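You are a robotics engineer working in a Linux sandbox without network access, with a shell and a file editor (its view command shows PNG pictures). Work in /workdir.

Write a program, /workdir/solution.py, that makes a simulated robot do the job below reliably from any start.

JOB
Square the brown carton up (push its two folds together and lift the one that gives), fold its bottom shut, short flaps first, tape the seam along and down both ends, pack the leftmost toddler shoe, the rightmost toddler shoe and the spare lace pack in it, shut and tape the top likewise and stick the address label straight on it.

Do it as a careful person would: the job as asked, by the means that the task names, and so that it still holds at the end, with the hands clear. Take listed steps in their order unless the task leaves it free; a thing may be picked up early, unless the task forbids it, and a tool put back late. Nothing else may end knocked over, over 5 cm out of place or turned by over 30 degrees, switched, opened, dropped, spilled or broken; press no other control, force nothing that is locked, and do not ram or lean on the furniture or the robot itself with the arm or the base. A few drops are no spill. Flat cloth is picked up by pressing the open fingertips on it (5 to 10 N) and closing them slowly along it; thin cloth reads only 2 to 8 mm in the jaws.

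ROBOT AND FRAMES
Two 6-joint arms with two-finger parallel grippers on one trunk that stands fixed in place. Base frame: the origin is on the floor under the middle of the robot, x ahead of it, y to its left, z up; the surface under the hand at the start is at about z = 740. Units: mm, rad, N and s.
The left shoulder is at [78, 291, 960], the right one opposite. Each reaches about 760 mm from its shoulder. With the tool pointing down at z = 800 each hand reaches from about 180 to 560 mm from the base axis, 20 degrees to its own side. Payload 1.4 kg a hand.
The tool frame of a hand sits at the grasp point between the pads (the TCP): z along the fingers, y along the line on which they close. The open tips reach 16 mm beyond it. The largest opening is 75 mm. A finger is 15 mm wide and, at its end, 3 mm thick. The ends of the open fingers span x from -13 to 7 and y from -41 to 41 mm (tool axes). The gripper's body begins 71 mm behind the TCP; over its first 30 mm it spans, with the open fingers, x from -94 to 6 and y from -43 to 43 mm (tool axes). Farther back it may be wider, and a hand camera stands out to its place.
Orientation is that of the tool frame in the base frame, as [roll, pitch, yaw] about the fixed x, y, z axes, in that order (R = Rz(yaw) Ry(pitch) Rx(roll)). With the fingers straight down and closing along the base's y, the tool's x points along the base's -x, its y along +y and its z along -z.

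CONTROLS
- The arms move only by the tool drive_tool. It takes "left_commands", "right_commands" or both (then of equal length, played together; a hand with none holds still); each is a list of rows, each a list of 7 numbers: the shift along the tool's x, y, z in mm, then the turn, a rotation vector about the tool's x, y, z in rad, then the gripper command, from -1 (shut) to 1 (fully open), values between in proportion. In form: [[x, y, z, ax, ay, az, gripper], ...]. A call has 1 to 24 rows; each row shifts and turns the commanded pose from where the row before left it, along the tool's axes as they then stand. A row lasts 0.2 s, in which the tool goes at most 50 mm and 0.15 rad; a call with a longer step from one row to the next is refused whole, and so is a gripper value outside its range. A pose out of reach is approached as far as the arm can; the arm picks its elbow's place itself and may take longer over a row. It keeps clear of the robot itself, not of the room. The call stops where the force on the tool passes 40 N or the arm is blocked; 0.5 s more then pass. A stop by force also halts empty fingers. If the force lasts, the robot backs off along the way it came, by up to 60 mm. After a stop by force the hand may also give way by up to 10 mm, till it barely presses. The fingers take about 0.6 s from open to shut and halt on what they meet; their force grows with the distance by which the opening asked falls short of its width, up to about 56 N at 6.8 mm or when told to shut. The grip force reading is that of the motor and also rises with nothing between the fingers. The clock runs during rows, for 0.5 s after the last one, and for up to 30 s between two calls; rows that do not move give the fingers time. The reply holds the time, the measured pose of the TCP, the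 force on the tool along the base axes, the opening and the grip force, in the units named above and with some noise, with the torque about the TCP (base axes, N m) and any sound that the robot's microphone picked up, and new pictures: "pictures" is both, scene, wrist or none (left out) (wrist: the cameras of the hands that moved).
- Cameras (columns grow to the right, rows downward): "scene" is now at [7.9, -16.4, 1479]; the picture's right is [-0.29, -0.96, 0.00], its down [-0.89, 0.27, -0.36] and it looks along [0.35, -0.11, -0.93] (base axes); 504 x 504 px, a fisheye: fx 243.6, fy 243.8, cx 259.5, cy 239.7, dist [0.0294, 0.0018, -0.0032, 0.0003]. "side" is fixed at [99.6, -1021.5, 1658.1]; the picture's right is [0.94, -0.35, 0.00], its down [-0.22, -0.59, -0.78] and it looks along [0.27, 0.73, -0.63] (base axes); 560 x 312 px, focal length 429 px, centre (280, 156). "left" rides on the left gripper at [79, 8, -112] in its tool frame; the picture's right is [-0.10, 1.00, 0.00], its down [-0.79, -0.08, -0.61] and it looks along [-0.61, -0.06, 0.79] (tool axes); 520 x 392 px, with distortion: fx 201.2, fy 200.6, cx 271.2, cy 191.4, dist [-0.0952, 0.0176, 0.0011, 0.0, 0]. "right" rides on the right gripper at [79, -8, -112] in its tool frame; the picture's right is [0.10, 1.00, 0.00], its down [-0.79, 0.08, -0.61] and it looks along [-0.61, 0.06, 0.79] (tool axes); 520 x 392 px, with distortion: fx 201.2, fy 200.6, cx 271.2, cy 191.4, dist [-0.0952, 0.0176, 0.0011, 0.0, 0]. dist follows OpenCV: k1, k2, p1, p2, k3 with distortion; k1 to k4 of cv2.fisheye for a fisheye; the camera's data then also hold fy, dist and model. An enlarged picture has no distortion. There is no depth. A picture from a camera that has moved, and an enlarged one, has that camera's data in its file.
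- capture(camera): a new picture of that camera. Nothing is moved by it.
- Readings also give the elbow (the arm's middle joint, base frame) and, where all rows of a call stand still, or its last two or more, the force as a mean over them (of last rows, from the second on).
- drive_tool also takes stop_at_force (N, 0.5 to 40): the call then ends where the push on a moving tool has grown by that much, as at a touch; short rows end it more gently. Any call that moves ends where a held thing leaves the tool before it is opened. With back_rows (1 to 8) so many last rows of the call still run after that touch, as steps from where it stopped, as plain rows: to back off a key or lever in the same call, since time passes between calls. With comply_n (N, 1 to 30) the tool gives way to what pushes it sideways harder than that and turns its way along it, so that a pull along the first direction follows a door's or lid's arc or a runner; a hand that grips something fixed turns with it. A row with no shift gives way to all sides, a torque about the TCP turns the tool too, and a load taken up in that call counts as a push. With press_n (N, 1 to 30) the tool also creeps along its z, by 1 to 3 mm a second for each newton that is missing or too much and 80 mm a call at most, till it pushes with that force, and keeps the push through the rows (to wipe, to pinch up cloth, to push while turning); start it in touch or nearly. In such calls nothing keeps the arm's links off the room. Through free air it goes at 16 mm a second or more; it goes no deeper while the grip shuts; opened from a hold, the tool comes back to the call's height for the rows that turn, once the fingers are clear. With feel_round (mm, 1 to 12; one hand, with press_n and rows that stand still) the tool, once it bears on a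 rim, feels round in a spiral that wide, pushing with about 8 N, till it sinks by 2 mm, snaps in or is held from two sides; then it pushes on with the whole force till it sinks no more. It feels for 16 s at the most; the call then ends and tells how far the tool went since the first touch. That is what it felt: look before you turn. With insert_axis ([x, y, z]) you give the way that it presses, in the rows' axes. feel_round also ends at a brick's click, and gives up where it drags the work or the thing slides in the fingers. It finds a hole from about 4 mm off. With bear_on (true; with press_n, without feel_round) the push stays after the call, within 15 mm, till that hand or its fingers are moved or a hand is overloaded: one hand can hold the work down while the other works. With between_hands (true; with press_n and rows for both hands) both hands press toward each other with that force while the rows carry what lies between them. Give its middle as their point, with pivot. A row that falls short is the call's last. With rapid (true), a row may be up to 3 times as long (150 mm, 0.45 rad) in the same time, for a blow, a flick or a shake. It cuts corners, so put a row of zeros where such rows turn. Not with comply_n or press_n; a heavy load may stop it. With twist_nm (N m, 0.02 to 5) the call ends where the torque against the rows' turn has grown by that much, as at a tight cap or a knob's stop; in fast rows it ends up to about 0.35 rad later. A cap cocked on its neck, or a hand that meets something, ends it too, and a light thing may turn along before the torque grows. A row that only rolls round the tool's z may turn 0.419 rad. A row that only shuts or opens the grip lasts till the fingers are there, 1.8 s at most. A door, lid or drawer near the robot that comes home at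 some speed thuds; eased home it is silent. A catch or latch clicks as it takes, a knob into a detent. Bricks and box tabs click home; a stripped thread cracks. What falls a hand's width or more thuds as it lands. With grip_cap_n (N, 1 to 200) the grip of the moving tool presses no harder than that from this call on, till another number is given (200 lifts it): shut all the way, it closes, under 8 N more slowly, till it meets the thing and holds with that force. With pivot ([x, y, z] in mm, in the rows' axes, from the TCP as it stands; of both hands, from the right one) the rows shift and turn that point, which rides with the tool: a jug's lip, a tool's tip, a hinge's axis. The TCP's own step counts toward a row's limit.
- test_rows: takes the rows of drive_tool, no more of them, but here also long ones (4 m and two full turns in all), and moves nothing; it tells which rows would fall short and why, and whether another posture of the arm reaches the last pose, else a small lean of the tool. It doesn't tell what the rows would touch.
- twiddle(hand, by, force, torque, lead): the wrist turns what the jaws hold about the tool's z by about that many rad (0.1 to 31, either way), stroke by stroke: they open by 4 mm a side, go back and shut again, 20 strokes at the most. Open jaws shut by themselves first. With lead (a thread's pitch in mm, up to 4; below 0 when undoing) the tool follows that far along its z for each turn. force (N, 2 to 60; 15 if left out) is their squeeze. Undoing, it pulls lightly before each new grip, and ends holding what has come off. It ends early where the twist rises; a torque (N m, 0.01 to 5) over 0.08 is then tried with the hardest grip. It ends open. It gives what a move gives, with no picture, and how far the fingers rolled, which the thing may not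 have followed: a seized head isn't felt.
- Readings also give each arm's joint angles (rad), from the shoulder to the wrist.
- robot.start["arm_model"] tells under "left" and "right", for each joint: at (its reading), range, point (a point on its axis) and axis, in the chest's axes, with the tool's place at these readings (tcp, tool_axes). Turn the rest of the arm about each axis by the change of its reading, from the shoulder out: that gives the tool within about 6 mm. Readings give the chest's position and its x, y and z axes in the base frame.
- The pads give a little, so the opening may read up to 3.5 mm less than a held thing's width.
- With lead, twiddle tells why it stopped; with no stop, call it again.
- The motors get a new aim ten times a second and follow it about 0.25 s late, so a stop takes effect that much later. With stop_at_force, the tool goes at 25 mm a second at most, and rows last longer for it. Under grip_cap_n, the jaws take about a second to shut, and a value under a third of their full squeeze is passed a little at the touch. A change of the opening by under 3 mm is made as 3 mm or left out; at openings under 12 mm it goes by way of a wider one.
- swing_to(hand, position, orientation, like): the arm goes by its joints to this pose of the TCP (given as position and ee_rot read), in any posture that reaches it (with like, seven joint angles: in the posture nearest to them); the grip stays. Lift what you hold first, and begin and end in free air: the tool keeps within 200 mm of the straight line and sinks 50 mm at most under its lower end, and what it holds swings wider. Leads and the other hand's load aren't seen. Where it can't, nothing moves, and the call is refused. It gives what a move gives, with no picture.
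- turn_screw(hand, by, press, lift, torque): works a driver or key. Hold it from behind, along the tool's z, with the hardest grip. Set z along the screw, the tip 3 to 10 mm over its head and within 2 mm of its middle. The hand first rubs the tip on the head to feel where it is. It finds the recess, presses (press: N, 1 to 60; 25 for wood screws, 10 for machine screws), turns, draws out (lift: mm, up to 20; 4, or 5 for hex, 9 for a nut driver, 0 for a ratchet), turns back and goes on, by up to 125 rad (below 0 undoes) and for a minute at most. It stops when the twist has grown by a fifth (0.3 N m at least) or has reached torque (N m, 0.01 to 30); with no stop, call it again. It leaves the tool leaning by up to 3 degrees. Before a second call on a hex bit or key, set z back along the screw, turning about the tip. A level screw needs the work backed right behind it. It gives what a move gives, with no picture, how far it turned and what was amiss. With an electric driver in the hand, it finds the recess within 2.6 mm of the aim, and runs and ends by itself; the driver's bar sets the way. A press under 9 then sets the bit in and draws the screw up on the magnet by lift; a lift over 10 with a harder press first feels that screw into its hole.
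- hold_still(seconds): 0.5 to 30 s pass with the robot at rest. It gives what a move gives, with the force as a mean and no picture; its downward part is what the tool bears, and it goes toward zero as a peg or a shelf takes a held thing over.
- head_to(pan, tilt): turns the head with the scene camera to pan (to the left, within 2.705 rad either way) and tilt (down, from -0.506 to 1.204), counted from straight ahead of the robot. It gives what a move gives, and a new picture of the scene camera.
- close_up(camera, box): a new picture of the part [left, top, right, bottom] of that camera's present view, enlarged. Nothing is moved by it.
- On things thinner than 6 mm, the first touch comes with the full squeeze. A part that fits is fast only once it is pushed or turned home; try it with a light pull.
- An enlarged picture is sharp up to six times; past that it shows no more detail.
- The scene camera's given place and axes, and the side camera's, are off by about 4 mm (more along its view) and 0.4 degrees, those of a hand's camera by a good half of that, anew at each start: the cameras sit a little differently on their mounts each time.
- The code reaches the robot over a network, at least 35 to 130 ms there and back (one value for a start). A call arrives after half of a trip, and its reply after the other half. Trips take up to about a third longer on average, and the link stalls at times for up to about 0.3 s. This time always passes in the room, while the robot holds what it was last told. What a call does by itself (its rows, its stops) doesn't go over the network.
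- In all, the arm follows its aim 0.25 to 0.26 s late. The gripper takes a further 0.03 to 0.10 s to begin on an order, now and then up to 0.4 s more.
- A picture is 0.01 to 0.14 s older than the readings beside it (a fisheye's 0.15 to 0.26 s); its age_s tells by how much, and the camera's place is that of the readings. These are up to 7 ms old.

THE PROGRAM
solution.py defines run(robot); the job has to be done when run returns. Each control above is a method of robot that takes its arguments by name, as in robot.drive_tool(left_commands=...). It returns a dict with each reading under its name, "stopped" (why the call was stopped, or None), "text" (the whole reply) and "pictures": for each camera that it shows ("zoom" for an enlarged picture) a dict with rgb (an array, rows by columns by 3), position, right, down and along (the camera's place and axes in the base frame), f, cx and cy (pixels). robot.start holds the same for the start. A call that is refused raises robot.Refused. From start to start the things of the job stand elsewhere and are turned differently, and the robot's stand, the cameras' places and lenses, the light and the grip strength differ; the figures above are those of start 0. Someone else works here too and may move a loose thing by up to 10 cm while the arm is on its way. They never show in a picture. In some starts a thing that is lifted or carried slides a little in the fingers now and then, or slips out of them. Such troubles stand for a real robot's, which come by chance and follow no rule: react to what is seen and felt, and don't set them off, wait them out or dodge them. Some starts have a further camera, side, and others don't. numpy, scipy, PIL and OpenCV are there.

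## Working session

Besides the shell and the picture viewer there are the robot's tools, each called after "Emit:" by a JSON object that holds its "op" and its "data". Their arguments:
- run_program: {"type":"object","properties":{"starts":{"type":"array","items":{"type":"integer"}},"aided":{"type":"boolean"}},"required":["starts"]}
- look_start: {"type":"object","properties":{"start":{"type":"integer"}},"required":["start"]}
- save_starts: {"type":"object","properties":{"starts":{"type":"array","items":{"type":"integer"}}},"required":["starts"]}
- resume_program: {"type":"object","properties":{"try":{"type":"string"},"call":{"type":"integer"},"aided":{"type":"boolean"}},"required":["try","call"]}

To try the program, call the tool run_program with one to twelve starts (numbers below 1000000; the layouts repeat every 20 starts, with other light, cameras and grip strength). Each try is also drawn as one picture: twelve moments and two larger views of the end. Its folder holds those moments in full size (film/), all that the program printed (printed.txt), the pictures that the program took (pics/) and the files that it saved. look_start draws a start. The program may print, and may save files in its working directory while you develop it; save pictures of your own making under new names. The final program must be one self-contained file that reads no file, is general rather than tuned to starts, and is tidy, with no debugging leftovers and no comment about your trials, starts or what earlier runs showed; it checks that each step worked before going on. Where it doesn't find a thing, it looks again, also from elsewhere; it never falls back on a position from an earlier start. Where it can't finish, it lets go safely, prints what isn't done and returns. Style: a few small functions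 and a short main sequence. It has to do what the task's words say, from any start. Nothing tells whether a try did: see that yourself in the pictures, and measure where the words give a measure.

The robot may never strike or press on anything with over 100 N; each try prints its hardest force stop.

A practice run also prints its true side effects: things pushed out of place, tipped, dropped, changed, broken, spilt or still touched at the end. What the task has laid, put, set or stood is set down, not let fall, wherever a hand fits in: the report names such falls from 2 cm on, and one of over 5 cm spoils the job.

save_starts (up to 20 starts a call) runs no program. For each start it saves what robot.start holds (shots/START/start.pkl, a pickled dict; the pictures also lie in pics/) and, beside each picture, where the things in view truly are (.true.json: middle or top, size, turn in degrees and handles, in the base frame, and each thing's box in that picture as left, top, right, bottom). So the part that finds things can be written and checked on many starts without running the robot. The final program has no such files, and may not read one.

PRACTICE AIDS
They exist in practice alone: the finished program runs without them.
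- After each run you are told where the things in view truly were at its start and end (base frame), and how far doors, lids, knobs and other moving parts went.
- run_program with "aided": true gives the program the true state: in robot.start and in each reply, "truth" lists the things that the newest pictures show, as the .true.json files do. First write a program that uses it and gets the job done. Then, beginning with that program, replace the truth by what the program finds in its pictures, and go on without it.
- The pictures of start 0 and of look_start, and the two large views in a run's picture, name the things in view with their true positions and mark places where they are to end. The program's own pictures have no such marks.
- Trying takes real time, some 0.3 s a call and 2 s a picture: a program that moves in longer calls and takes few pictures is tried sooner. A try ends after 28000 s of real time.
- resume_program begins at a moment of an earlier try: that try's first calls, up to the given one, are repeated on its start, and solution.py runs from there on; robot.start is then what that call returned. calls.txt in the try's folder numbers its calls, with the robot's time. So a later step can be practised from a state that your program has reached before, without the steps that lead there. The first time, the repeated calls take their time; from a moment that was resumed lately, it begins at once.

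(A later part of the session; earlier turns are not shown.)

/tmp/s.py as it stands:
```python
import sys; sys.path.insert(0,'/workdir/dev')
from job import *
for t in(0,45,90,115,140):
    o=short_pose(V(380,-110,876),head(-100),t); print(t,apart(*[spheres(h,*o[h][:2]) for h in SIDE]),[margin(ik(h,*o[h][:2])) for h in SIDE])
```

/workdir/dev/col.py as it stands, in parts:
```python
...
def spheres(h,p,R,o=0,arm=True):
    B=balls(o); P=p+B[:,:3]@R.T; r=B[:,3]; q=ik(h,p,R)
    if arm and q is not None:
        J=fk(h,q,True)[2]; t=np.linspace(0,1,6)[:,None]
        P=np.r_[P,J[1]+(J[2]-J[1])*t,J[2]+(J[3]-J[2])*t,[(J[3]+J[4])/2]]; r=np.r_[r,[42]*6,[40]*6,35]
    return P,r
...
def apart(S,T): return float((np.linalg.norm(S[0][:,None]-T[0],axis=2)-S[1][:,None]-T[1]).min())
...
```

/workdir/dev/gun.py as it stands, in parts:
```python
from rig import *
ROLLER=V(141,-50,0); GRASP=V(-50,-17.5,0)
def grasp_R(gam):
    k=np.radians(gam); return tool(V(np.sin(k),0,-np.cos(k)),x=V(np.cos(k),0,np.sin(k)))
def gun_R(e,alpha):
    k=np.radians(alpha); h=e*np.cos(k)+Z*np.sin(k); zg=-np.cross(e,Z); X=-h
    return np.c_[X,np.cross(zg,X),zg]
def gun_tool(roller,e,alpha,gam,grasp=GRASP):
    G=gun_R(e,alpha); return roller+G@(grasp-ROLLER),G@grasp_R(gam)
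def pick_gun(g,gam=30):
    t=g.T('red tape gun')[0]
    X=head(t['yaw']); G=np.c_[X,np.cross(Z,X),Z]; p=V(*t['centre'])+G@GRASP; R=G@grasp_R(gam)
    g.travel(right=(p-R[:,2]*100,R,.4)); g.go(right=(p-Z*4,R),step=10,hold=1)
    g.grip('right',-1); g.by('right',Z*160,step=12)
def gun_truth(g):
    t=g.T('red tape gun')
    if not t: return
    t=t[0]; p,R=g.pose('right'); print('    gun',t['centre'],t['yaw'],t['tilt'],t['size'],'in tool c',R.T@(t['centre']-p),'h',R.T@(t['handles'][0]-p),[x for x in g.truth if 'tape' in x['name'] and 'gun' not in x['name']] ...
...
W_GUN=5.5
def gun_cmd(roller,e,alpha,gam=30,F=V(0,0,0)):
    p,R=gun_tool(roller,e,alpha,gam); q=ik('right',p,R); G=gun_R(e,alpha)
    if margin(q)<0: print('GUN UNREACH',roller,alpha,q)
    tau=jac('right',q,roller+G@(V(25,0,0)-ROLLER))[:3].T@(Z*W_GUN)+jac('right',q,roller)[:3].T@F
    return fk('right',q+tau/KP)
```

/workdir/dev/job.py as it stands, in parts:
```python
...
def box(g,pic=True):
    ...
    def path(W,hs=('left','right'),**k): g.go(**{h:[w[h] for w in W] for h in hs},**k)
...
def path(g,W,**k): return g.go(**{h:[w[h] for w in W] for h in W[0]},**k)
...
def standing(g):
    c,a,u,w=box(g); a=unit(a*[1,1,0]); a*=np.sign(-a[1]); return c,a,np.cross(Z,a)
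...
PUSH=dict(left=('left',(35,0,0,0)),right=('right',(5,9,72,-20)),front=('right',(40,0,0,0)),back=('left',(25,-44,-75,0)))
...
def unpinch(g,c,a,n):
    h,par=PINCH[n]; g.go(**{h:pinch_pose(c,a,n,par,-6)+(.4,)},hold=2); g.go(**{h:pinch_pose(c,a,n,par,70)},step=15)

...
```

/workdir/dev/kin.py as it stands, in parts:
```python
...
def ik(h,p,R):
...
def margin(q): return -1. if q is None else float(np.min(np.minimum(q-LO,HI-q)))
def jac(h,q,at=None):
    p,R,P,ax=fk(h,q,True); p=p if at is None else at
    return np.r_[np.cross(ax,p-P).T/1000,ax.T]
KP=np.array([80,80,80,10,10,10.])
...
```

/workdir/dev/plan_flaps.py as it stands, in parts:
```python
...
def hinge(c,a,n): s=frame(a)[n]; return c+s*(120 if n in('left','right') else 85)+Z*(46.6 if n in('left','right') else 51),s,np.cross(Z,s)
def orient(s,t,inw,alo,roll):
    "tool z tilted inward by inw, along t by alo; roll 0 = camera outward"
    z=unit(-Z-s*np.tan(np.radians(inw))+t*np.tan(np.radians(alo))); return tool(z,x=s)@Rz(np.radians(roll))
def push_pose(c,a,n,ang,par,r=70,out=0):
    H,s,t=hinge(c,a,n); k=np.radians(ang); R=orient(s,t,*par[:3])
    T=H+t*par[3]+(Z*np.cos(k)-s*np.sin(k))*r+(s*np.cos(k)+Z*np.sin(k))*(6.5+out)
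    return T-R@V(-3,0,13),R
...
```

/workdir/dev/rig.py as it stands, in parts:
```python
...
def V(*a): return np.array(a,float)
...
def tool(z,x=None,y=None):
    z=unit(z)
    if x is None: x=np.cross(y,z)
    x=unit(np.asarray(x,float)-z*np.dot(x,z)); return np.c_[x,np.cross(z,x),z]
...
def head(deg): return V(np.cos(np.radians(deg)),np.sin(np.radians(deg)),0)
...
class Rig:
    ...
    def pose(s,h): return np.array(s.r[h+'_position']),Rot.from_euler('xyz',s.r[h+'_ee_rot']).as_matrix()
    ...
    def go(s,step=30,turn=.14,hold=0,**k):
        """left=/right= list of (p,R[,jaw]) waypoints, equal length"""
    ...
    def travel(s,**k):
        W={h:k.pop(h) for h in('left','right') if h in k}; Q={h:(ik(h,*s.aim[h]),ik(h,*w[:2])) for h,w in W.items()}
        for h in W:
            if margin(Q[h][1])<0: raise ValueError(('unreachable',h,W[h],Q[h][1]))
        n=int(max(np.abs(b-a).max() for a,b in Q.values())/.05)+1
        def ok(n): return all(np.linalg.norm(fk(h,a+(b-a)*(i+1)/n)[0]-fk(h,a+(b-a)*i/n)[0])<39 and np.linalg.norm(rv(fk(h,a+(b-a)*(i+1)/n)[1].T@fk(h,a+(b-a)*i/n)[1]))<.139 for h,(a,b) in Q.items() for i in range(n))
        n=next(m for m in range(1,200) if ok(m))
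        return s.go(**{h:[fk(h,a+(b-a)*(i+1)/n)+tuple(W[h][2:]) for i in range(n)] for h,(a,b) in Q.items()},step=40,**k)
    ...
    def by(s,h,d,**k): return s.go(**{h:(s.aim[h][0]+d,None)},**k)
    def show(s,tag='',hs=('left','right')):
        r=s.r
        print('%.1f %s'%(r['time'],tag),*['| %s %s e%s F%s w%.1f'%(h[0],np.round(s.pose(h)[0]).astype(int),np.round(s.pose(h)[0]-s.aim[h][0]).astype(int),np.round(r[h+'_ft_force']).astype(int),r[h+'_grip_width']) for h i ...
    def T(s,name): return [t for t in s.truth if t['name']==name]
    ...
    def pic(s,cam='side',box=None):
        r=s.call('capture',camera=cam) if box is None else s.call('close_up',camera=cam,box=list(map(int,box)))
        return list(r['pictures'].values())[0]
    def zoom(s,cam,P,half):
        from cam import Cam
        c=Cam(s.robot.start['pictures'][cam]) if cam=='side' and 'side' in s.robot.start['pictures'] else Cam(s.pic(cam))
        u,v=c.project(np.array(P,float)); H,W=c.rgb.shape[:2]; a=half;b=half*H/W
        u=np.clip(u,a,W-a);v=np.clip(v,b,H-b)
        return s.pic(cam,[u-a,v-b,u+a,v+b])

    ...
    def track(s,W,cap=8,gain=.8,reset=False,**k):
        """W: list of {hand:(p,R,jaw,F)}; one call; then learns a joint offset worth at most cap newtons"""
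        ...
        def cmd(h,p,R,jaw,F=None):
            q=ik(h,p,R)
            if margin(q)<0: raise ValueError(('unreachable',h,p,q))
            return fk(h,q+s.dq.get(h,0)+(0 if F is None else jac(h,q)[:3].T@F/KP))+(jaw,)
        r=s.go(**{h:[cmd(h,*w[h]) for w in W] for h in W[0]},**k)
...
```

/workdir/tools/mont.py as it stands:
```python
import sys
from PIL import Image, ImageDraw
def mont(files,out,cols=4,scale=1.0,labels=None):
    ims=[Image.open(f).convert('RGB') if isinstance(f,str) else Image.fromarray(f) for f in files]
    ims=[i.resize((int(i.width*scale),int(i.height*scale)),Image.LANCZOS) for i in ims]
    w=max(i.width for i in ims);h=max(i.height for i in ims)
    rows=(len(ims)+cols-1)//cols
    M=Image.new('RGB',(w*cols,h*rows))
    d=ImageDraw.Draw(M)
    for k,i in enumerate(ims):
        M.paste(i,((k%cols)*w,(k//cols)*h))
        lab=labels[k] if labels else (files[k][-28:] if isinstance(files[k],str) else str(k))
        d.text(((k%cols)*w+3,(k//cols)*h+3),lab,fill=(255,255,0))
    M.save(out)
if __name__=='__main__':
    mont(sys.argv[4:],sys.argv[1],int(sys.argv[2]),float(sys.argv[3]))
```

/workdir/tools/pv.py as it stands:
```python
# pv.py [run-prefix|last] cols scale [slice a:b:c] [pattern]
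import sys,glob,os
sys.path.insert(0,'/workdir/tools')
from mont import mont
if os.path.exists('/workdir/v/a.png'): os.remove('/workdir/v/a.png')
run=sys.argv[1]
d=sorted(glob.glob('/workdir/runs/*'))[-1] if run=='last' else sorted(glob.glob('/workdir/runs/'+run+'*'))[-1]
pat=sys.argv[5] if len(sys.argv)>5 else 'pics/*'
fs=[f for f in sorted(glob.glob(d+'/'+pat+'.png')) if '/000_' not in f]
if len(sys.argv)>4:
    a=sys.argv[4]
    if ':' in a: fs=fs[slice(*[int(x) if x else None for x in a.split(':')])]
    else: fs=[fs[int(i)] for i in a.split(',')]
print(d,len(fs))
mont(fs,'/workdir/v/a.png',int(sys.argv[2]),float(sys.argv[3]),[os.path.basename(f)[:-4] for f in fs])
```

Emit:
{"op": "resume_program", "data": {"try": "031_start3", "call": 64, "aided": true}}

```text
start 3: the program ran to its end; ended at 161 s after 72 calls; force stops 0; side effects: shoe carton is still touched; shoe carton back bottom is still touched; shoe carton front bottom is still touched; picture: runs/033_start3/film.png
truly, at the start (base frame, mm): brown carton middle [405.0, -44.0, 742.0], turned -102.0 degrees; toddler shoe middle [570.0, 231.0, 771.0], turned -128.0 degrees; brown carton inside top [362.0, -34.0, 828.0], turned -102.0 degrees; toddler shoe middle [501.0, 129.0, 771.0], turned -113.0 degrees; spare lace pack middle [434.0, 261.0, 754.0], turned -31.0 degrees; address label middle [673.0, 30.0, 815.0], turned -102.0 degrees; brown carton front bottom flap middle [313.0, -24.0, 742.0], turned to 0.0 degrees (shut 90.0, open 0.0); brown carton left bottom flap middle [325.0, 10.0, 749.0], turned to 0.0 degrees (shut 90.0, open 0.0); brown carton back bottom flap middle [278.0, -190.0, 752.0], turned to 0.0 degrees (shut 90.0, open 0.0); brown carton right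 bottom flap middle [274.0, -225.0, 745.0], turned to -0.0 degrees (shut 90.0, open 0.0); brown carton left wall middle [413.0, -9.0, 749.0], turned to 2.0 degrees (shut 90.0, open 0.0); brown carton back wall middle [370.0, -210.0, 752.0], turned to 178.0 degrees (shut 90.0, open 0.0); brown carton right wall middle [362.0, -244.0, 745.0], turned to 2.0 degrees (shut 90.0, open 0.0); brown carton left top flap middle [500.0, -28.0, 749.0], turned to 0.0 degrees (shut 90.0, open 0.0); brown carton front top flap middle [497.0, -63.0, 742.0], turned to 0.0 degrees (shut 90.0, open 0.0); brown carton back top flap middle [461.0, -229.0, 752.0], turned to 0.0 degrees (shut 90.0, open 0.0)
truly, at the end (base frame, mm): brown carton middle [357.0, -167.0, 876.0], turned -57.0 degrees; toddler shoe middle [570.0, 231.0, 771.0], turned -128.0 degrees; brown carton inside top [430.0, -119.0, 921.0], turned -57.0 degrees; toddler shoe middle [502.0, 130.0, 771.0], turned -114.0 degrees; spare lace pack middle [434.0, 261.0, 754.0], turned -31.0 degrees; address label middle [673.0, 30.0, 815.0], turned -102.0 degrees; brown carton front bottom flap middle [365.0, -162.0, 969.0], turned to 11.8 degrees (shut 90.0, open 0.0); brown carton back bottom flap middle [506.0, -77.0, 970.0], turned to -0.1 degrees (shut 90.0, open 0.0); brown carton left bottom flap middle [387.0, -57.0, 918.0], turned to 96.2 degrees (shut 90.0, open 0.0); brown carton back wall middle [506.0, -77.0, 876.0], turned to 92.3 degrees (shut 90.0, open 0.0); brown carton right bottom flap middle [476.0, -187.0, 925.0], turned to 87.4 degrees (shut 90.0, open 0.0); brown carton front top flap middle [356.0, -168.0, 783.0], turned to -2.1 degrees (shut 90.0, open 0.0); brown carton left wall middle [364.0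, -20.0, 876.0], turned to 87.7 degrees (shut 90.0, open 0.0); brown carton right wall middle [499.0, -224.0, 876.0], turned to 87.7 degrees (shut 90.0, open 0.0); brown carton left top flap middle [365.0, -21.0, 786.0], turned to 1.1 degrees (shut 90.0, open 0.0); brown carton back top flap middle [501.0, -80.0, 783.0], turned to 6.8 degrees (shut 90.0, open 0.0)
truly, parts that move: brown carton front bottom flap turns from 90 (shut) to 0 (open) degrees: 0 at the start, 0 to 11.8 on the way, 11.8 at the end; brown carton left bottom flap turns from 90 (shut) to 0 (open) degrees: 0 at the start, 0 to 172 on the way, 96.2 at the end; brown carton back bottom flap turns from 90 (shut) to 0 (open) degrees: 0 at the start, -6.7 to 1.4 on the way, -0.1 at the end; brown carton right bottom flap turns from 90 (shut) to 0 (open) degrees: -0 at the start, -0.7 to 155.3 on the way, 87.4 at the end; brown carton left wall turns from 90 (shut) to 0 (open) degrees: 2 at the start, 2 to 92.2 on the way, 87.7 at the end; brown carton back wall turns from 90 (shut) to 0 (open) degrees: 178 at the start, 87.8 to 178 on the way, 92.3 at the end; brown carton right wall turns from 90 (shut) to 0 (open) degrees: 2 at the start, 2 to 92.2 on the way, 87.7 at the end; brown carton left top flap turns from 90 (shut) to 0 (open) degrees: 0 at the start, 0 to 1.2 on the way, 1.1 at the end
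   35 38.4 [-1.  0. -0.] [1. 1. 3.];   60 57.7 [-2.  5.  2.] [3. 1. 3.];   90 97.7 [-3.  7. -2.] [ 4. -1.  3.];   115 123.7 [ 0. -1. -7.] [ 4. -2.  3.];   140 145.8 [-4.  4. -2.] [ 4. -3.  3.];   155 157.5 [-3.  4.  1.] [ 4. -3.  3.];   166 172.0 [ -4.   6. -12.] [ 4. -3.  3.];   166 171.1 [-3.  6. -1.] [ 4. -4.  3.];
    box [ 383. -135.  877.] a [ 0.45 -0.89  0.  ] w [ 0.89  0.45 -0.01] bbf=-0 bw=93 fbf=0 ftf=-0 lbf=128 ltf=1 lw=87 rbf=-0 rtf=-0 rw=87
    box [ 383.5 -137.   879.5] a [ 0.46 -0.89 -0.  ] w [ 0.89  0.46 -0.03] bbf=-5 btf=1 bw=92 fbf=0 lbf=103 ltf=1 lw=88 rbf=0 rtf=-0 rw=88
   TIGHT right 4 of 5 [ 0.03  0.47  1.04  1.52  1.43 -0.76]
   0 3.1 [ 2. -5. -2.] [-3.  3.  2.];   15 16.2 [ 1. -3. -4.] [0. 0. 2.];   35 27.9 [  3. -10.   1.] [0. 0. 2.];   60 59.0 [-3. -3.  4.] [0. 0. 1.];   90 87.3 [-7.  1.  5.] [1. 1. 1.];   115 118.1 [-2.  2. -5.] [2. 2. 1.];   140 133.9 [ 6.  4. -2.] [1. 2. 1.];   155 146.1 [ 2. -2.  1.] [2. 2. 1.];   166 152.1 [2. 2. 6.] [1. 2. 1.];   166 155.3 [ 3. -1.  3.] [1. 1. 1.];
    box [ 390.  -143.5  879. ] a [ 0.49 -0.87  0.  ] w [ 0.87  0.49 -0.03] bbf=-5 btf=2 bw=92 fbf=0 ftf=-0 lbf=96 lw=88 rbf=88 rtf=-0 rw=88
   0 0.2 [-5. -3. -6.] [2. 1. 1.];   15 5.3 [-1.  1. -2.] [ 0. -0.  2.];   35 6.0 [-13.  -7. -10.] [5. 3. 1.];   60 5.6 [-18. -10. -11.] [17. 12.  0.];   80 10.5 [-17. -12. -10.] [23. 15.  0.];   88 11.8 [-14.  -9.  -8.] [25. 18.  1.];
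    box [ 431.5 -122.   876. ] a [ 0.55 -0.83  0.  ] w [0.83 0.55 0.  ] bbf=-0 btf=7 bw=92 fbf=12 ftf=-2 lbf=96 ltf=1 lw=88 rbf=87 rw=88
```

```bash
cd /workdir; python - <<'E'
from PIL import Image
import glob
fs=sorted(glob.glob('runs/033_start3/pics/*side.png'))[-7:-1]
W=Image.new('RGB',(3*400,2*400))
for i,f in enumerate(fs): W.paste(Image.open(f).crop((150,40,350,240)).resize((400,400),Image.LANCZOS),(400*(i%3),400*(i//3)))
W.point(lambda v:min(255,int(v*1.7))).save('v/a.png')
E
```

```text
(no output)
```

View /workdir/v/a.png

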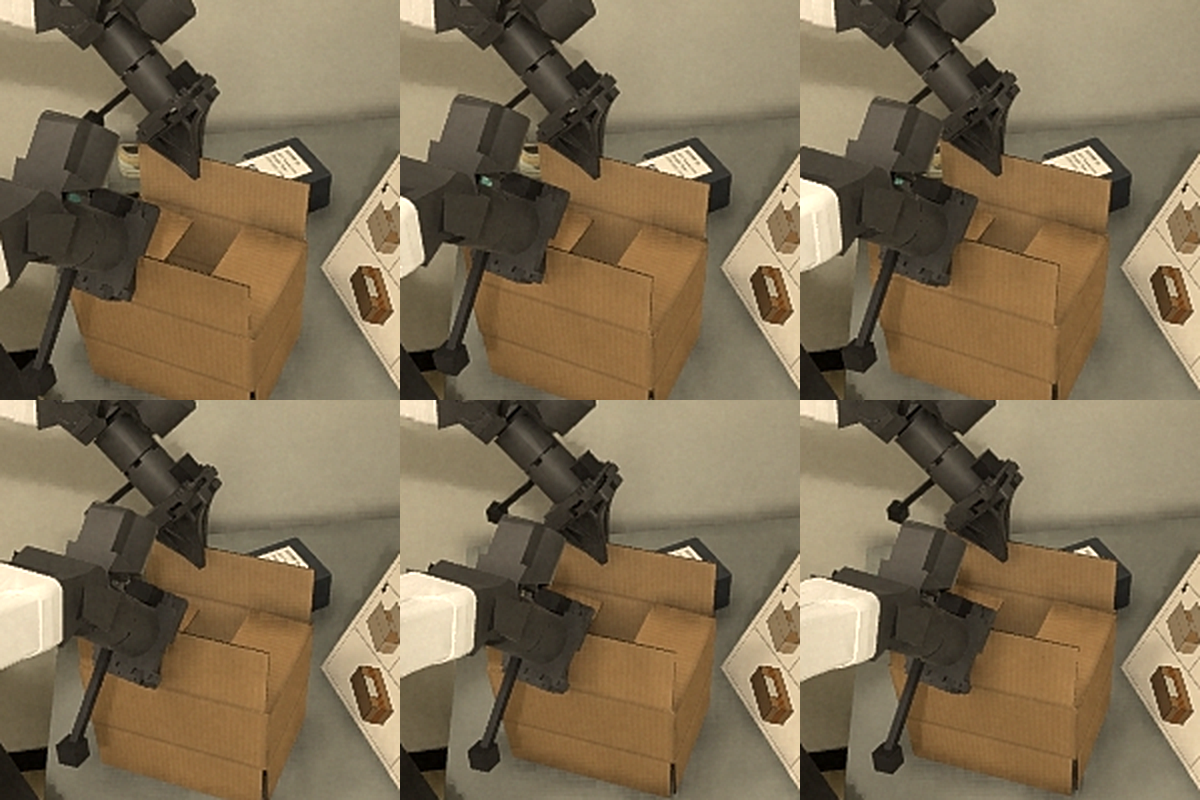

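```bash
cd /workdir
cat >> dev/job.py <<'E'
def longs(g,c,a):
    def at(A,F,up=0):
        o={}
        for n,h,par,jaw in(('front','right',(42,0,0,0),.8),('back','left',(28,-35,-75,0),-1)):
            H,s,t=hinge(c,a,n); k=np.radians(A); p,R=push_pose(c,a,n,A,par,68); o[h]=(p+Z*up,R,jaw,-(s*np.cos(k)+Z*np.sin(k))*F)
        return o
    g.travel(**{h:w[:3] for h,w in at(-18,0,30).items()}); g.track([at(-15,0)],reset=True); last=-15
    for A in(0,15,25,40,60,80,90):
        g.track([at(x,6.5*np.clip(x/12,0,1)) for x in np.linspace(last,A,3)[1:]],step=10); last=A; g.pic('side'); T={t['name']:t for t in g.truth}
        print('  ',A,[T.get('brown carton %s bottom flap'%n,{}).get('now') for n in('front','back')],*[e.round(0) for e in g.err.values()],end=';')
    print(); box(g)
    g.track([at(x,0) for x in(70,50,30)],step=15,reset=True); box(g)
    f=np.cross(Z,a); g.go(right=(g.aim['right'][0]+Z*50-f*70,None),left=(g.aim['left'][0]+Z*40,None))
def hold_pose(c,a,along,up,F,pitch=16,jaw=70):
    R=tool(-Z+a*np.tan(np.radians(pitch)),x=-a)
    return dict(left=(c+a*along+Z*(54.5+up)-R@V(4,0,16),R,jaw/37.5-1,-Z*F))
E
cat > solution.py <<'E'
import sys; sys.path.insert(0,'/workdir/dev')
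from job import *
def run(robot):
    g=Rig(robot)
    c=V(384,-133,876); a=head(-63)
    g.by('right',Z*25); g.go(right=(c-np.cross(Z,a)*140+Z*190,push_pose(c,a,'front',0,PUSH['front'][1])[1]))
    unpinch(g,c,a,'back'); c,a,f=standing(g)
    longs(g,c,a); c,a,f=standing(g)
    g.travel(left=hold_pose(c,a,-50,70,0,25)['left'][:3]); g.track([hold_pose(c,a,-50,50,0,20)],reset=True)
    for up,F in((30,8),(12,14),(0,18),(0,22)): g.track([hold_pose(c,a,-50,up,F)],step=6,cap=5); g.show(up); box(g)
    g.zoom('side',c+Z*60,70); g.zoom('scene',c+Z*60,70)
E
grep -n "" runs/033_start3/calls.txt | sed -n 116,126p | cut -d: -f2 | tr '\n' ';'; python tools/dry.py 33 146 | grep -v box
```

```text
116 146.0 s drive_tool;117 146.1 s capture;118 146.3 s capture;119 147.1 s drive_tool;120 149.2 s drive_tool;121 150.2 s drive_tool;122 151.2 s drive_tool;123 152.7 s drive_tool;124 152.8 s capture;125 154.4 s drive_tool;126 154.5 s capture;Traceback (most recent call last):
  File "/workdir/tools/dry.py", line 28, in <module>
    os.chdir(tempfile.mkdtemp()); runpy.run_path('/workdir/solution.py')['run'](M())
                                  ~~~~~~~~~~~~~~~~~~~~~~~~~~~~~~~~~~~~~~~~~~~~~^^^^^
  File "/workdir/solution.py", line 8, in run
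    longs(g,c,a); c,a,f=standing(g)
    ~~~~~^^^^^^^
  File "/workdir/dev/job.py", line 147, in longs
    g.travel(**{h:w[:3] for h,w in at(-18,0,30).items()}); g.track([at(-15,0)],reset=True); last=-15
    ~~~~~~~~^^^^^^^^^^^^^^^^^^^^^^^^^^^^^^^^^^^^^^^^^^^^^
  File "/workdir/dev/rig.py", line 87, in travel
    if margin(Q[h][1])<0: raise ValueError(('unreachable',h,W[h],Q[h][1]))
                          ^^^^^^^^^^^^^^^^^^^^^^^^^^^^^^^^^^^^^^^^^^^^^^^^
ValueError: ('unreachable', 'left', (array([ 488.46,  -77.66, 1030.51]), array([[-0.15,  0.98, -0.09],
       [ 0.75,  0.06, -0.65],
       [-0.64, -0.17, -0.75]]), -1), None)
```

```bash
cd /workdir; sed -i "s/    unpinch(g,c,a,'back'); c,a,f=standing(g)/    c=V(350,-100,876); a=head(-60); g.go(left=pinch_pose(c,a,'back',PINCH['back'][1],-6),step=8); unpinch(g,c,a,'back'); c,a,f=standing(g)/; s/np.cross(Z,a)\*140+Z\*190/np.cross(Z,a)*170+Z*190/" solution.py; sed -i "s/(28,-35,-75,0)/(22,-38,-75,0)/" dev/job.py; sed "s/c,a,f=standing(g)/pass/" solution.py > /tmp/s.py; cp solution.py /tmp/keep.py; cp /tmp/s.py solution.py;  python tools/dry.py 33 146 | grep -v box; cp /tmp/keep.py solution.py
```

```text
   0 [0.2, -5.3] [-0. -0.  0.] [-0.  0.  0.];   15 [0.2, -5.3] [20. 13. 15.] [-38. -11.  -7.];   25 [0.2, -5.3] [-0. -0. -3.] [-6.  0. -7.];   40 [0.2, -5.3] [-8. -5. -9.] [ 2.  5. -9.];   60 [0.2, -5.3] [-13.  -9. -14.] [ 8.  8. -9.];   80 [0.2, -5.3] [-14.  -9. -13.] [12.  9. -6.];   90 [0.2, -5.3] [-8. -5. -7.] [ 9.  5. -2.];
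146.0 30 | l [319 -48 952] e[0 0 0] F[ 0 -1  2] w2.7 | r [ 231 -169 1047] e[0 0 0] F[ 3  1 -1] w0.0
146.0 12 | l [318 -47 931] e[0 0 0] F[ 0 -1  2] w2.7 | r [ 231 -169 1047] e[0 0 0] F[ 3  1 -1] w0.0
146.0 0 | l [316 -44 907] e[0 0 0] F[ 0 -1  2] w2.7 | r [ 231 -169 1047] e[0 0 0] F[ 3  1 -1] w0.0
146.0 0 | l [313 -40 895] e[0 0 0] F[ 0 -1  2] w2.7 | r [ 231 -169 1047] e[0 0 0] F[ 3  1 -1] w0.0
```

Emit:
{"op": "resume_program", "data": {"try": "033_start3", "call": 118, "aided": true}}

```text
start 3: the program ran to its end; ended at 183 s after 48 calls; force stops 0; side effects: shoe carton back bottom is still touched; shoe carton front bottom is still touched; picture: runs/034_start3/film.png
truly, at the start (base frame, mm): brown carton middle [405.0, -44.0, 742.0], turned -102.0 degrees; toddler shoe middle [570.0, 231.0, 771.0], turned -128.0 degrees; brown carton inside top [362.0, -34.0, 828.0], turned -102.0 degrees; toddler shoe middle [501.0, 129.0, 771.0], turned -113.0 degrees; spare lace pack middle [434.0, 261.0, 754.0], turned -31.0 degrees; address label middle [673.0, 30.0, 815.0], turned -102.0 degrees; brown carton front bottom flap middle [313.0, -24.0, 742.0], turned to 0.0 degrees (shut 90.0, open 0.0); brown carton left bottom flap middle [325.0, 10.0, 749.0], turned to 0.0 degrees (shut 90.0, open 0.0); brown carton back bottom flap middle [278.0, -190.0, 752.0], turned to 0.0 degrees (shut 90.0, open 0.0); brown carton right bottom flap middle [274.0, -225.0, 745.0], turned to -0.0 degrees (shut 90.0, open 0.0); brown carton left wall middle [413.0, -9.0, 749.0], turned to 2.0 degrees (shut 90.0, open 0.0); brown carton back wall middle [370.0, -210.0, 752.0], turned to 178.0 degrees (shut 90.0, open 0.0); brown carton right wall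 middle [362.0, -244.0, 745.0], turned to 2.0 degrees (shut 90.0, open 0.0); brown carton left top flap middle [500.0, -28.0, 749.0], turned to 0.0 degrees (shut 90.0, open 0.0); brown carton front top flap middle [497.0, -63.0, 742.0], turned to 0.0 degrees (shut 90.0, open 0.0); brown carton back top flap middle [461.0, -229.0, 752.0], turned to 0.0 degrees (shut 90.0, open 0.0)
truly, at the end (base frame, mm): brown carton middle [281.0, -148.0, 876.0], turned -61.0 degrees; toddler shoe middle [570.0, 231.0, 771.0], turned -128.0 degrees; brown carton inside top [357.0, -106.0, 921.0], turned -61.0 degrees; toddler shoe middle [502.0, 130.0, 771.0], turned -114.0 degrees; spare lace pack middle [434.0, 261.0, 754.0], turned -31.0 degrees; address label middle [673.0, 30.0, 815.0], turned -102.0 degrees; brown carton left bottom flap middle [319.0, -41.0, 919.0], turned to 96.1 degrees (shut 90.0, open 0.0); brown carton back bottom flap middle [399.0, -91.0, 931.0], turned to 84.9 degrees (shut 90.0, open 0.0); brown carton front bottom flap middle [319.0, -127.0, 927.0], turned to 90.4 degrees (shut 90.0, open 0.0); brown carton left wall middle [300.0, -2.0, 876.0], turned to 87.7 degrees (shut 90.0, open 0.0); brown carton back wall middle [436.0, -70.0, 876.0], turned to 92.3 degrees (shut 90.0, open 0.0); brown carton right bottom flap middle [398.0, -177.0, 922.0], turned to 91.0 degrees (shut 90.0, open 0.0); brown carton left top flap middle [301.0, -3.0, 787.0], turned to 1.1 degrees (shut 90.0, open 0.0); brown carton right wall middle [417.0, -216.0, 876.0], turned to 87.7 degrees (shut 90.0, open 0.0); brown carton back top flap middle [436.0, -70.0, 783.0], turned to -0.2 degrees (shut 90.0, open 0.0); brown carton front top flap middle [282.0, -147.0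, 783.0], turned to 1.9 degrees (shut 90.0, open 0.0)
truly, parts that move: brown carton front bottom flap turns from 90 (shut) to 0 (open) degrees: 0 at the start, 0 to 90.4 on the way, 90.4 at the end; brown carton left bottom flap turns from 90 (shut) to 0 (open) degrees: 0 at the start, 0 to 172 on the way, 96.1 at the end; brown carton back bottom flap turns from 90 (shut) to 0 (open) degrees: 0 at the start, -6.7 to 90.3 on the way, 84.9 at the end; brown carton right bottom flap turns from 90 (shut) to 0 (open) degrees: -0 at the start, -0.7 to 155.3 on the way, 91 at the end; brown carton left wall turns from 90 (shut) to 0 (open) degrees: 2 at the start, 2 to 92.2 on the way, 87.7 at the end; brown carton back wall turns from 90 (shut) to 0 (open) degrees: 178 at the start, 87.8 to 178 on the way, 92.3 at the end; brown carton right wall turns from 90 (shut) to 0 (open) degrees: 2 at the start, 2 to 92.2 on the way, 87.7 at the end; brown carton left top flap turns from 90 (shut) to 0 (open) degrees: 0 at the start, 0 to 1.2 on the way, 1.1 at the end
    box [ 363.5 -110.5  876. ] a [ 0.51 -0.86  0.  ] w [0.86 0.51 0.  ] bbf=-1 btf=1 bw=92 fbf=0 ftf=-0 lbf=96 ltf=1 lw=88 rbf=87 rw=88
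   0 [0.2, 0.2] [-4. -3. -8.] [ 0. -0.  3.];   15 [13.8, 14.2] [-2. -0. -1.] [-4. -0.  1.];   25 [20.2, 18.4] [-7. -4. -6.] [2. 3. 2.];   40 [37.5, 29.0] [-6. -4. -6.] [7. 6. 4.];   60 [57.4, 70.9] [-6. -5. -4.] [ 2.  4. -8.];   80 [85.2, 88.8] [-6. -5. -4.] [ 8.  7. -4.];   90 [89.0, 90.3] [-1. -1.  3.] [13. 10.  5.];
    box [ 368.  -103.5  876. ] a [ 0.47 -0.88  0.  ] w [0.88 0.47 0.  ] bbf=90 btf=7 bw=92 fbf=89 ftf=-4 lbf=96 ltf=1 lw=88 rbf=90 rtf=-0 rw=88
    box [ 361.5 -108.   876. ] a [ 0.48 -0.88  0.  ] w [0.88 0.48 0.  ] bbf=48 btf=2 bw=92 fbf=47 ftf=0 lbf=96 ltf=1 lw=88 rbf=89 rtf=-0 rw=88
    box [ 361.5 -108.   876. ] a [ 0.48 -0.88  0.  ] w [0.88 0.48 0.  ] bbf=48 btf=2 bw=92 fbf=47 ftf=0 lbf=96 ltf=1 lw=88 rbf=89 rtf=-0 rw=88
177.2 30 | l [338 -61 971] e[ 8 -4 23] F[-3  8  2] w70.0 | r [ 246 -181 1041] e[ 1  0 -5] F[ 2 -2 -3] w68.0
    box [ 360.5 -108.   876. ] a [ 0.48 -0.88  0.  ] w [0.88 0.48 0.  ] bbf=61 btf=1 bw=92 fbf=69 ftf=0 lbf=96 ltf=1 lw=88 rbf=89 rtf=-0 rw=88
179.3 12 | l [338 -61 949] e[ 15 -10  34] F[ 3 -3 11] w69.4 | r [ 246 -181 1041] e[ 1  0 -5] F[ 2 -2 -3] w68.0
    box [ 360.5 -108.   876. ] a [ 0.48 -0.88  0.  ] w [0.88 0.48 0.  ] bbf=82 btf=1 bw=92 fbf=89 ftf=1 lbf=96 ltf=1 lw=88 rbf=90 rw=88
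181.0 0 | l [337 -61 947] e[ 19 -15  49] F[-1  1 15] w69.4 | r [ 246 -181 1041] e[ 1  0 -5] F[ 2 -2 -3] w68.0
    box [ 359.5 -108.5  876. ] a [ 0.48 -0.88  0.  ] w [0.88 0.48 0.  ] bbf=83 btf=1 bw=92 fbf=90 ftf=1 lbf=96 ltf=1 lw=88 rbf=90 rw=88
182.5 0 | l [336 -61 946] e[ 23 -19  59] F[-1  3 16] w69.4 | r [ 246 -181 1041] e[ 1  0 -5] F[ 1 -1 -2] w68.0
    box [ 358.5 -109.   876. ] a [ 0.48 -0.88  0.  ] w [0.88 0.48 0.  ] bbf=85 btf=-0 bw=92 fbf=90 ftf=2 lbf=96 ltf=1 lw=88 rbf=91 rw=88
```

```bash
cd /workdir
python - <<'E'
s=open('dev/rig.py').read()
s=s.replace("(0 if F is None else jac(h,q)[:3].T@F/KP)","(0 if F is None else F/KP if len(F)==6 else jac(h,q)[:3].T@F/KP)")
open('dev/rig.py','w').write(s)
E
cat >> dev/gun.py <<'E'
def gun_way(roller,e,alpha,F=V(0,0,0),gam=30):
    p,R=gun_tool(roller,e,alpha,gam); q=ik('right',p,R); G=gun_R(e,alpha)
    if margin(q)<0: raise ValueError(('GUN UNREACH',roller,alpha,q))
    tau=jac('right',q,roller+G@(V(25,0,0)-ROLLER))[:3].T@(Z*W_GUN)+jac('right',q,roller)[:3].T@F
    return dict(right=(p,R,-1,tau))
def roller_now(g,gam=30):
    p,R=g.pose('right'); return p+R@grasp_R(gam).T@(ROLLER-GRASP)
E
cat > /tmp/t.py <<E
import sys; sys.path.insert(0,'/workdir/dev')
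from job import *
c=V(358.5,-109,876); a=head(-61); L=spheres('left',*hold_pose(c,a,-47,0,0)['left'][:2],70)
for al in(30,45,60,75,90,105,120):
    print(al,*['%5.2f/%3d'%(margin(ik('right',*gun_tool(c+a*x+Z*z,-a,al,30))),apart(L,spheres('right',*gun_tool(c+a*x+Z*z,-a,al,30),22))) for x,z in((170,10),(136,10),(136,55),(120,67),(60,67),(0,67),(-60,67),(-120,67),(-136,55),(-136,10))])
E
python /tmp/t.py; wc -l runs/034_start3/calls.txt; tail -3 runs/034_start3/calls.txt
```

```text
30  0.54/-24  0.58/-12  0.58/-26  0.53/-28  0.40/-16  0.31/-21  0.25/-22  0.23/-42  0.20/-51  0.22/-35
45  0.68/-13  0.72/-24  0.86/-29  0.80/-34  0.64/-32  0.51/-35  0.43/-43  0.38/-44  0.37/-49  0.37/-32
60  0.84/ 34  0.85/  8  1.04/ 13  1.06/  1  0.96/-37  0.79/-44  0.66/-37  0.57/-34  0.56/-43  0.56/-41
75  1.01/104  0.98/ 74  1.00/ 86  0.95/ 75  0.93/ 23  0.90/-26  0.85/-44  0.78/-38  0.80/-29  0.80/-39
90  0.98/160  1.06/128  0.91/145  0.88/136  0.90/ 85  0.91/ 27  0.91/-26  0.89/-44  0.93/-36  1.07/-27
105  0.71/212  0.76/178  0.76/186  0.79/174  0.90/120  0.96/ 72  0.99/ 15  1.01/-37  1.06/-35  0.90/-38
120  0.51/242  0.54/222  0.54/224  0.56/210  0.64/151  0.76/ 94  0.92/ 43  0.96/ -2  0.90/-21  0.73/-11
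166 runs/034_start3/calls.txt
164 182.9 s close_up
165 183.1 s capture
166 183.2 s close_up
```

```bash
cd /workdir; cat > solution.py <<'E'
import sys; sys.path.insert(0,'/workdir/dev')
from job import *
def run(robot):
    g=Rig(robot)
    c=V(358.5,-109,876); a=head(-61); e=-a; B=np.c_[a,np.cross(Z,a),Z]
    g.travel(right=(V(250,-380,1000),tool(-Z+V(.3,0,0),x=V(-1,0,0)),1)); g.pic('side')
    pick_gun(g)
    al=100
    g.travel(right=gun_cmd(c+a*190+Z*30,e,al)); g.dq={}
    def to(x,z,al,F=V(0,0,0),pic=0,cap=4):
        g.track([gun_way(c+a*x+Z*z,e,al,F)],step=5,cap=cap); print(x,z,al,((roller_now(g)-c)@B).round(0),(g.r['right_ft_force']@B).round(0))
        if pic: g.zoom('side',c+a*110+Z*45,45); gun_truth(g)
    to(160,10,al); to(150,10,al); to(145,10,al,pic=1); to(135,10,al,e*4,cap=2); to(135,10,al,e*7,1,cap=2)
    to(135,30,al,e*7,cap=2); to(135,54,al,e*7,1,cap=2); to(131,63,al,e*4-Z*4,cap=2); to(120,67,90,-Z*7,1,cap=3); to(90,67,85,-Z*9,cap=3); to(55,67,85,-Z*9,1,cap=3); box(g)
    g.pic('right')
E
sed -i "s/^def pick_gun(g,gam=30):/def pick_gun(g,gam=30):\n    if not g.T('red tape gun'): g.truth=g.truth+[dict(name='red tape gun',centre=[242,-484,769],yaw=49)]; print('gun not seen')/" dev/gun.py; python tools/dry.py 34 183 2>&1| grep -v box | tail -5
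```

```text
135 54 100 [57. -1. 85.] [ 2.  0. -2.]
131 63 100 [104.   2.  68.] [ 2.  0. -2.]
120 67 90 [152.   5.  63.] [ 2.  0. -2.]
90 67 85 [ 89. -18.  51.] [ 2.  0. -2.]
55 67 85 [55. -6. 62.] [ 2.  0. -2.]
```

Emit:
{"op": "resume_program", "data": {"try": "034_start3", "call": 166, "aided": true}}

```text
start 3: the program ran to its end; ended at 225 s after 31 calls; force stops 0; side effects: shoe carton back bottom is still touched; shoe carton front bottom is still touched; parcel gun is still touched; picture: runs/035_start3/film.png
truly, at the start (base frame, mm): brown carton middle [405.0, -44.0, 742.0], turned -102.0 degrees; toddler shoe middle [570.0, 231.0, 771.0], turned -128.0 degrees; brown carton inside top [362.0, -34.0, 828.0], turned -102.0 degrees; toddler shoe middle [501.0, 129.0, 771.0], turned -113.0 degrees; spare lace pack middle [434.0, 261.0, 754.0], turned -31.0 degrees; address label middle [673.0, 30.0, 815.0], turned -102.0 degrees; brown carton front bottom flap middle [313.0, -24.0, 742.0], turned to 0.0 degrees (shut 90.0, open 0.0); brown carton left bottom flap middle [325.0, 10.0, 749.0], turned to 0.0 degrees (shut 90.0, open 0.0); brown carton back bottom flap middle [278.0, -190.0, 752.0], turned to 0.0 degrees (shut 90.0, open 0.0); brown carton right bottom flap middle [274.0, -225.0, 745.0], turned to -0.0 degrees (shut 90.0, open 0.0); brown carton left wall middle [413.0, -9.0, 749.0], turned to 2.0 degrees (shut 90.0, open 0.0); brown carton back wall middle [370.0, -210.0, 752.0], turned to 178.0 degrees (shut 90.0, open 0.0); brown carton right wall middle [362.0, -244.0, 745.0], turned to 2.0 degrees (shut 90.0, open 0.0); brown carton left top flap middle [500.0, -28.0, 749.0], turned to 0.0 degrees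 (shut 90.0, open 0.0); brown carton front top flap middle [497.0, -63.0, 742.0], turned to 0.0 degrees (shut 90.0, open 0.0); brown carton back top flap middle [461.0, -229.0, 752.0], turned to 0.0 degrees (shut 90.0, open 0.0)
truly, at the end (base frame, mm): brown carton middle [277.0, -146.0, 877.0], turned -62.0 degrees; toddler shoe middle [570.0, 231.0, 771.0], turned -128.0 degrees; brown carton inside top [354.0, -106.0, 921.0], turned -62.0 degrees; toddler shoe middle [502.0, 130.0, 771.0], turned -114.0 degrees; spare lace pack middle [434.0, 261.0, 754.0], turned -31.0 degrees; address label middle [673.0, 30.0, 815.0], turned -102.0 degrees; brown carton left bottom flap middle [317.0, -40.0, 919.0], turned to 96.1 degrees (shut 90.0, open 0.0); brown carton back bottom flap middle [396.0, -91.0, 930.0], turned to 86.1 degrees (shut 90.0, open 0.0); brown carton front bottom flap middle [315.0, -126.0, 927.0], turned to 90.4 degrees (shut 90.0, open 0.0); red tape gun middle [402.0, -245.0, 1066.0], turned -88.0 degrees; brown carton left wall middle [299.0, -1.0, 876.0], turned to 87.8 degrees (shut 90.0, open 0.0); brown carton back wall middle [434.0, -71.0, 877.0], turned to 92.2 degrees (shut 90.0, open 0.0); brown carton right bottom flap middle [393.0, -178.0, 922.0], turned to 91.2 degrees (shut 90.0, open 0.0); brown carton left top flap middle [299.0, -2.0, 786.0], turned to 1.1 degrees (shut 90.0, open 0.0); brown carton right wall middle [412.0, -217.0, 877.0], turned to 87.8 degrees (shut 90.0, open 0.0); brown carton back top flap middle [434.0, -71.0, 783.0], turned to -0.6 degrees (shut 90.0, open 0.0)
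truly, parts that move: brown carton front bottom flap turns from 90 (shut) to 0 (open) degrees: 0 at the start, 0 to 90.4 on the way, 90.4 at the end; brown carton left bottom flap turns from 90 (shut) to 0 (open) degrees: 0 at the start, 0 to 96.2 on the way, 96.1 at the end; brown carton back bottom flap turns from 90 (shut) to 0 (open) degrees: 0 at the start, -5.2 to 90.3 on the way, 86.1 at the end; brown carton right bottom flap turns from 90 (shut) to 0 (open) degrees: -0 at the start, -0 to 91.2 on the way, 91.2 at the end; brown carton left wall turns from 90 (shut) to 0 (open) degrees: 2 at the start, 2 to 88.2 on the way, 87.8 at the end; brown carton back wall turns from 90 (shut) to 0 (open) degrees: 178 at the start, 91.8 to 178 on the way, 92.2 at the end; brown carton right wall turns from 90 (shut) to 0 (open) degrees: 2 at the start, 2 to 88.2 on the way, 87.8 at the end; brown carton left top flap turns from 90 (shut) to 0 (open) degrees: 0 at the start, 0 to 1.1 on the way, 1.1 at the end
gun not seen
160 10 100 [165.   5.  15.] [ 6.  2. -0.]
150 10 100 [153.   2.  12.] [ 6.  4. -0.]
145 10 100 [147.   1.  11.] [ 4.  2. -2.]
    gun [455.0, -302.0, 1010.0] 124.0 88 [307.0, 125.0, 58.0] in tool c [ 55.39 -14.55  20.97] h [-27.36  -1.04 -23.81] []
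   ! ['heard: rip']
135 10 100 [142.   2.  11.] [10.  1. -0.]
135 10 100 [137.   1.  12.] [11.  3.  0.]
    gun [452.0, -297.0, 1011.0] 124.0 89 [307.0, 125.0, 58.0] in tool c [ 55.15 -18.8   20.4 ] h [-27.37  -3.37 -24.13] []
   ! ['heard: rip']
135 30 100 [137.   1.  27.] [ 5. -2. -9.]
   ! ['heard: rip']
135 54 100 [137.  -1.  56.] [ 4. -2. -9.]
    gun [449.0, -297.0, 1055.0] 124.0 89 [307.0, 125.0, 58.0] in tool c [ 55.26 -18.66  19.95] h [-27.43  -2.85 -24.16] []
131 63 100 [138.  -5.  57.] [ 2. -2. -7.]
120 67 90 [139. -21.  44.] [ 6.  3. -1.]
    gun [430.0, -279.0, 1054.0] -147.0 84 [307.0, 125.0, 58.0] in tool c [ 56.35 -15.93  21.  ] h [-26.7   -1.28 -23.52] []
90 67 85 [136. -27.  45.] [11.  5.  1.]
55 67 85 [131. -32.  48.] [12.  3. -2.]
    gun [402.0, -245.0, 1066.0] -88.0 83 [307.0, 125.0, 58.0] in tool c [ 56.59 -18.04  19.31] h [-25.88  -1.01 -24.11] []
    box [ 355.5 -109.   876.5] a [ 0.46 -0.89  0.  ] w [0.89 0.46 0.01] bbf=86 btf=-1 bw=92 fbf=90 ftf=2 lbf=96 ltf=1 lw=88 rbf=91 rw=88
```

```bash
cd /workdir
python - <<'E'
s=open('tools/pv.py').read()
s+="\nfrom PIL import Image\nImage.open('/workdir/v/a.png').convert('RGB').point(lambda v:int(255*(v/255)**.65)).save('/workdir/v/a.png')\n"
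open('tools/pv.py','w').write(s)
E
python tools/pv.py last 3 0.8 0:6 'pics/*[mt]'
```

```text
/workdir/runs/035_start3 6
```

View /workdir/v/a.png

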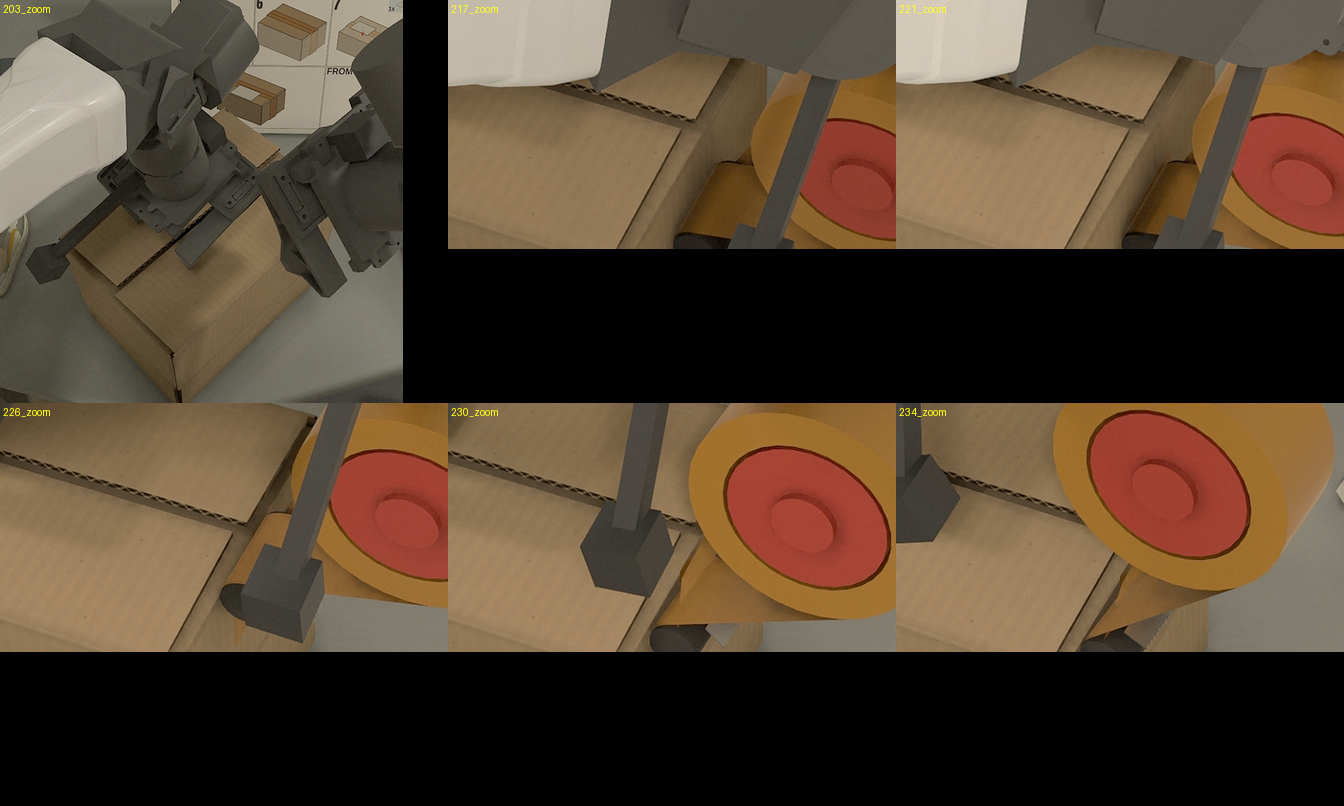

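```bash
cd /workdir
cut -c1-40 runs/035_start3/calls.txt | sed -n 167,182p | tr '\n' ';'
sed -i 's/^ROLLER=V(141,-50,0); GRASP=V(-50,-17.5,0)/ROLLER=V(141,-50,0); GRASP=V(-50,-17.5,0)  # GRASP may be edited in place/' dev/gun.py
cat >> dev/col.py <<'E'
def gun_spheres(roller,G):
    B=np.array([(x,-17.5,0,14) for x in range(-145,-20,25)]+[(35+30*np.cos(t),10+30*np.sin(t),0,30) for t in np.arange(6)*1.047]+[(100,-35,0,26),(141,-50,15,12),(141,-50,-15,12)],float)
    return roller+(B[:,:3]-V(141,-50,0))@G.T,B[:,3]
def join(*S): return np.concatenate([s[0] for s in S]),np.concatenate([s[1] for s in S])
MAST=(np.array([(-10,0,z) for z in range(860,1450,40)],float),np.full(15,38.))
E
cat > /tmp/t.py <<E
import sys; sys.path.insert(0,'/workdir/dev')
from job import *
from plan_flaps import orient
from scipy.optimize import differential_evolution as de
c=V(356,-109,876); a=head(-61); f=np.cross(Z,a)
W=[(60,67,90),(0,67,80),(-60,67,65),(-120,67,45),(-136,55,40),(-136,10,40),(-136,10,60)]
S=[join(spheres('right',*gun_tool(c+a*x+Z*z,-a,al,30),22),gun_spheres(c+a*x+Z*z,gun_R(-a,al))) for x,z,al in W]
print('mast',[round(apart(s,MAST)) for s in S],[round(margin(ik('right',*gun_tool(c+a*x+Z*z,-a,al,30))),2) for x,z,al in W])
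def L(x):
    R=orient(f,-a,*x[:3]); return c+a*x[3]+f*65+Z*57-R@V(-3,0,13),R
def sc(x):
    p,R=L(x); return -min(margin(ik('left',p,R))*150,*[apart(spheres('left',p,R),s) for s in S])
r=de(sc,[(0,65),(-60,60),(-180,180),(-100,100)],maxiter=30,popsize=10,seed=1,polish=False); print(r.x,r.fun,[round(apart(spheres('left',*L(r.x)),s)) for s in S])
E
python /tmp/t.py
```

```text
167 185.1 s drive_tool;168 185.2 s capture;169 189.4 s drive_tool;170 192.5 s drive_tool;171 194.1 s drive_tool;172 197.5 s drive_tool;173 202.4 s drive_tool;174 204.4 s drive_tool;175 205.7 s drive_tool;176 206.7 s drive_tool;177 206.9 s capture;178 207.0 s close_up;179 209.6 s drive_tool;180 211.4 s drive_tool;181 211.6 s capture;182 211.7 s close_up;mast [228, 197, 100, 19, 7, 6, 42] [0.9, 0.9, 0.75, 0.38, 0.32, 0.32, 0.55]
[ 43.83 -54.02 123.   -99.94] -20.73796277297693 [152, 97, 50, 35, 21, 28, 44]
```

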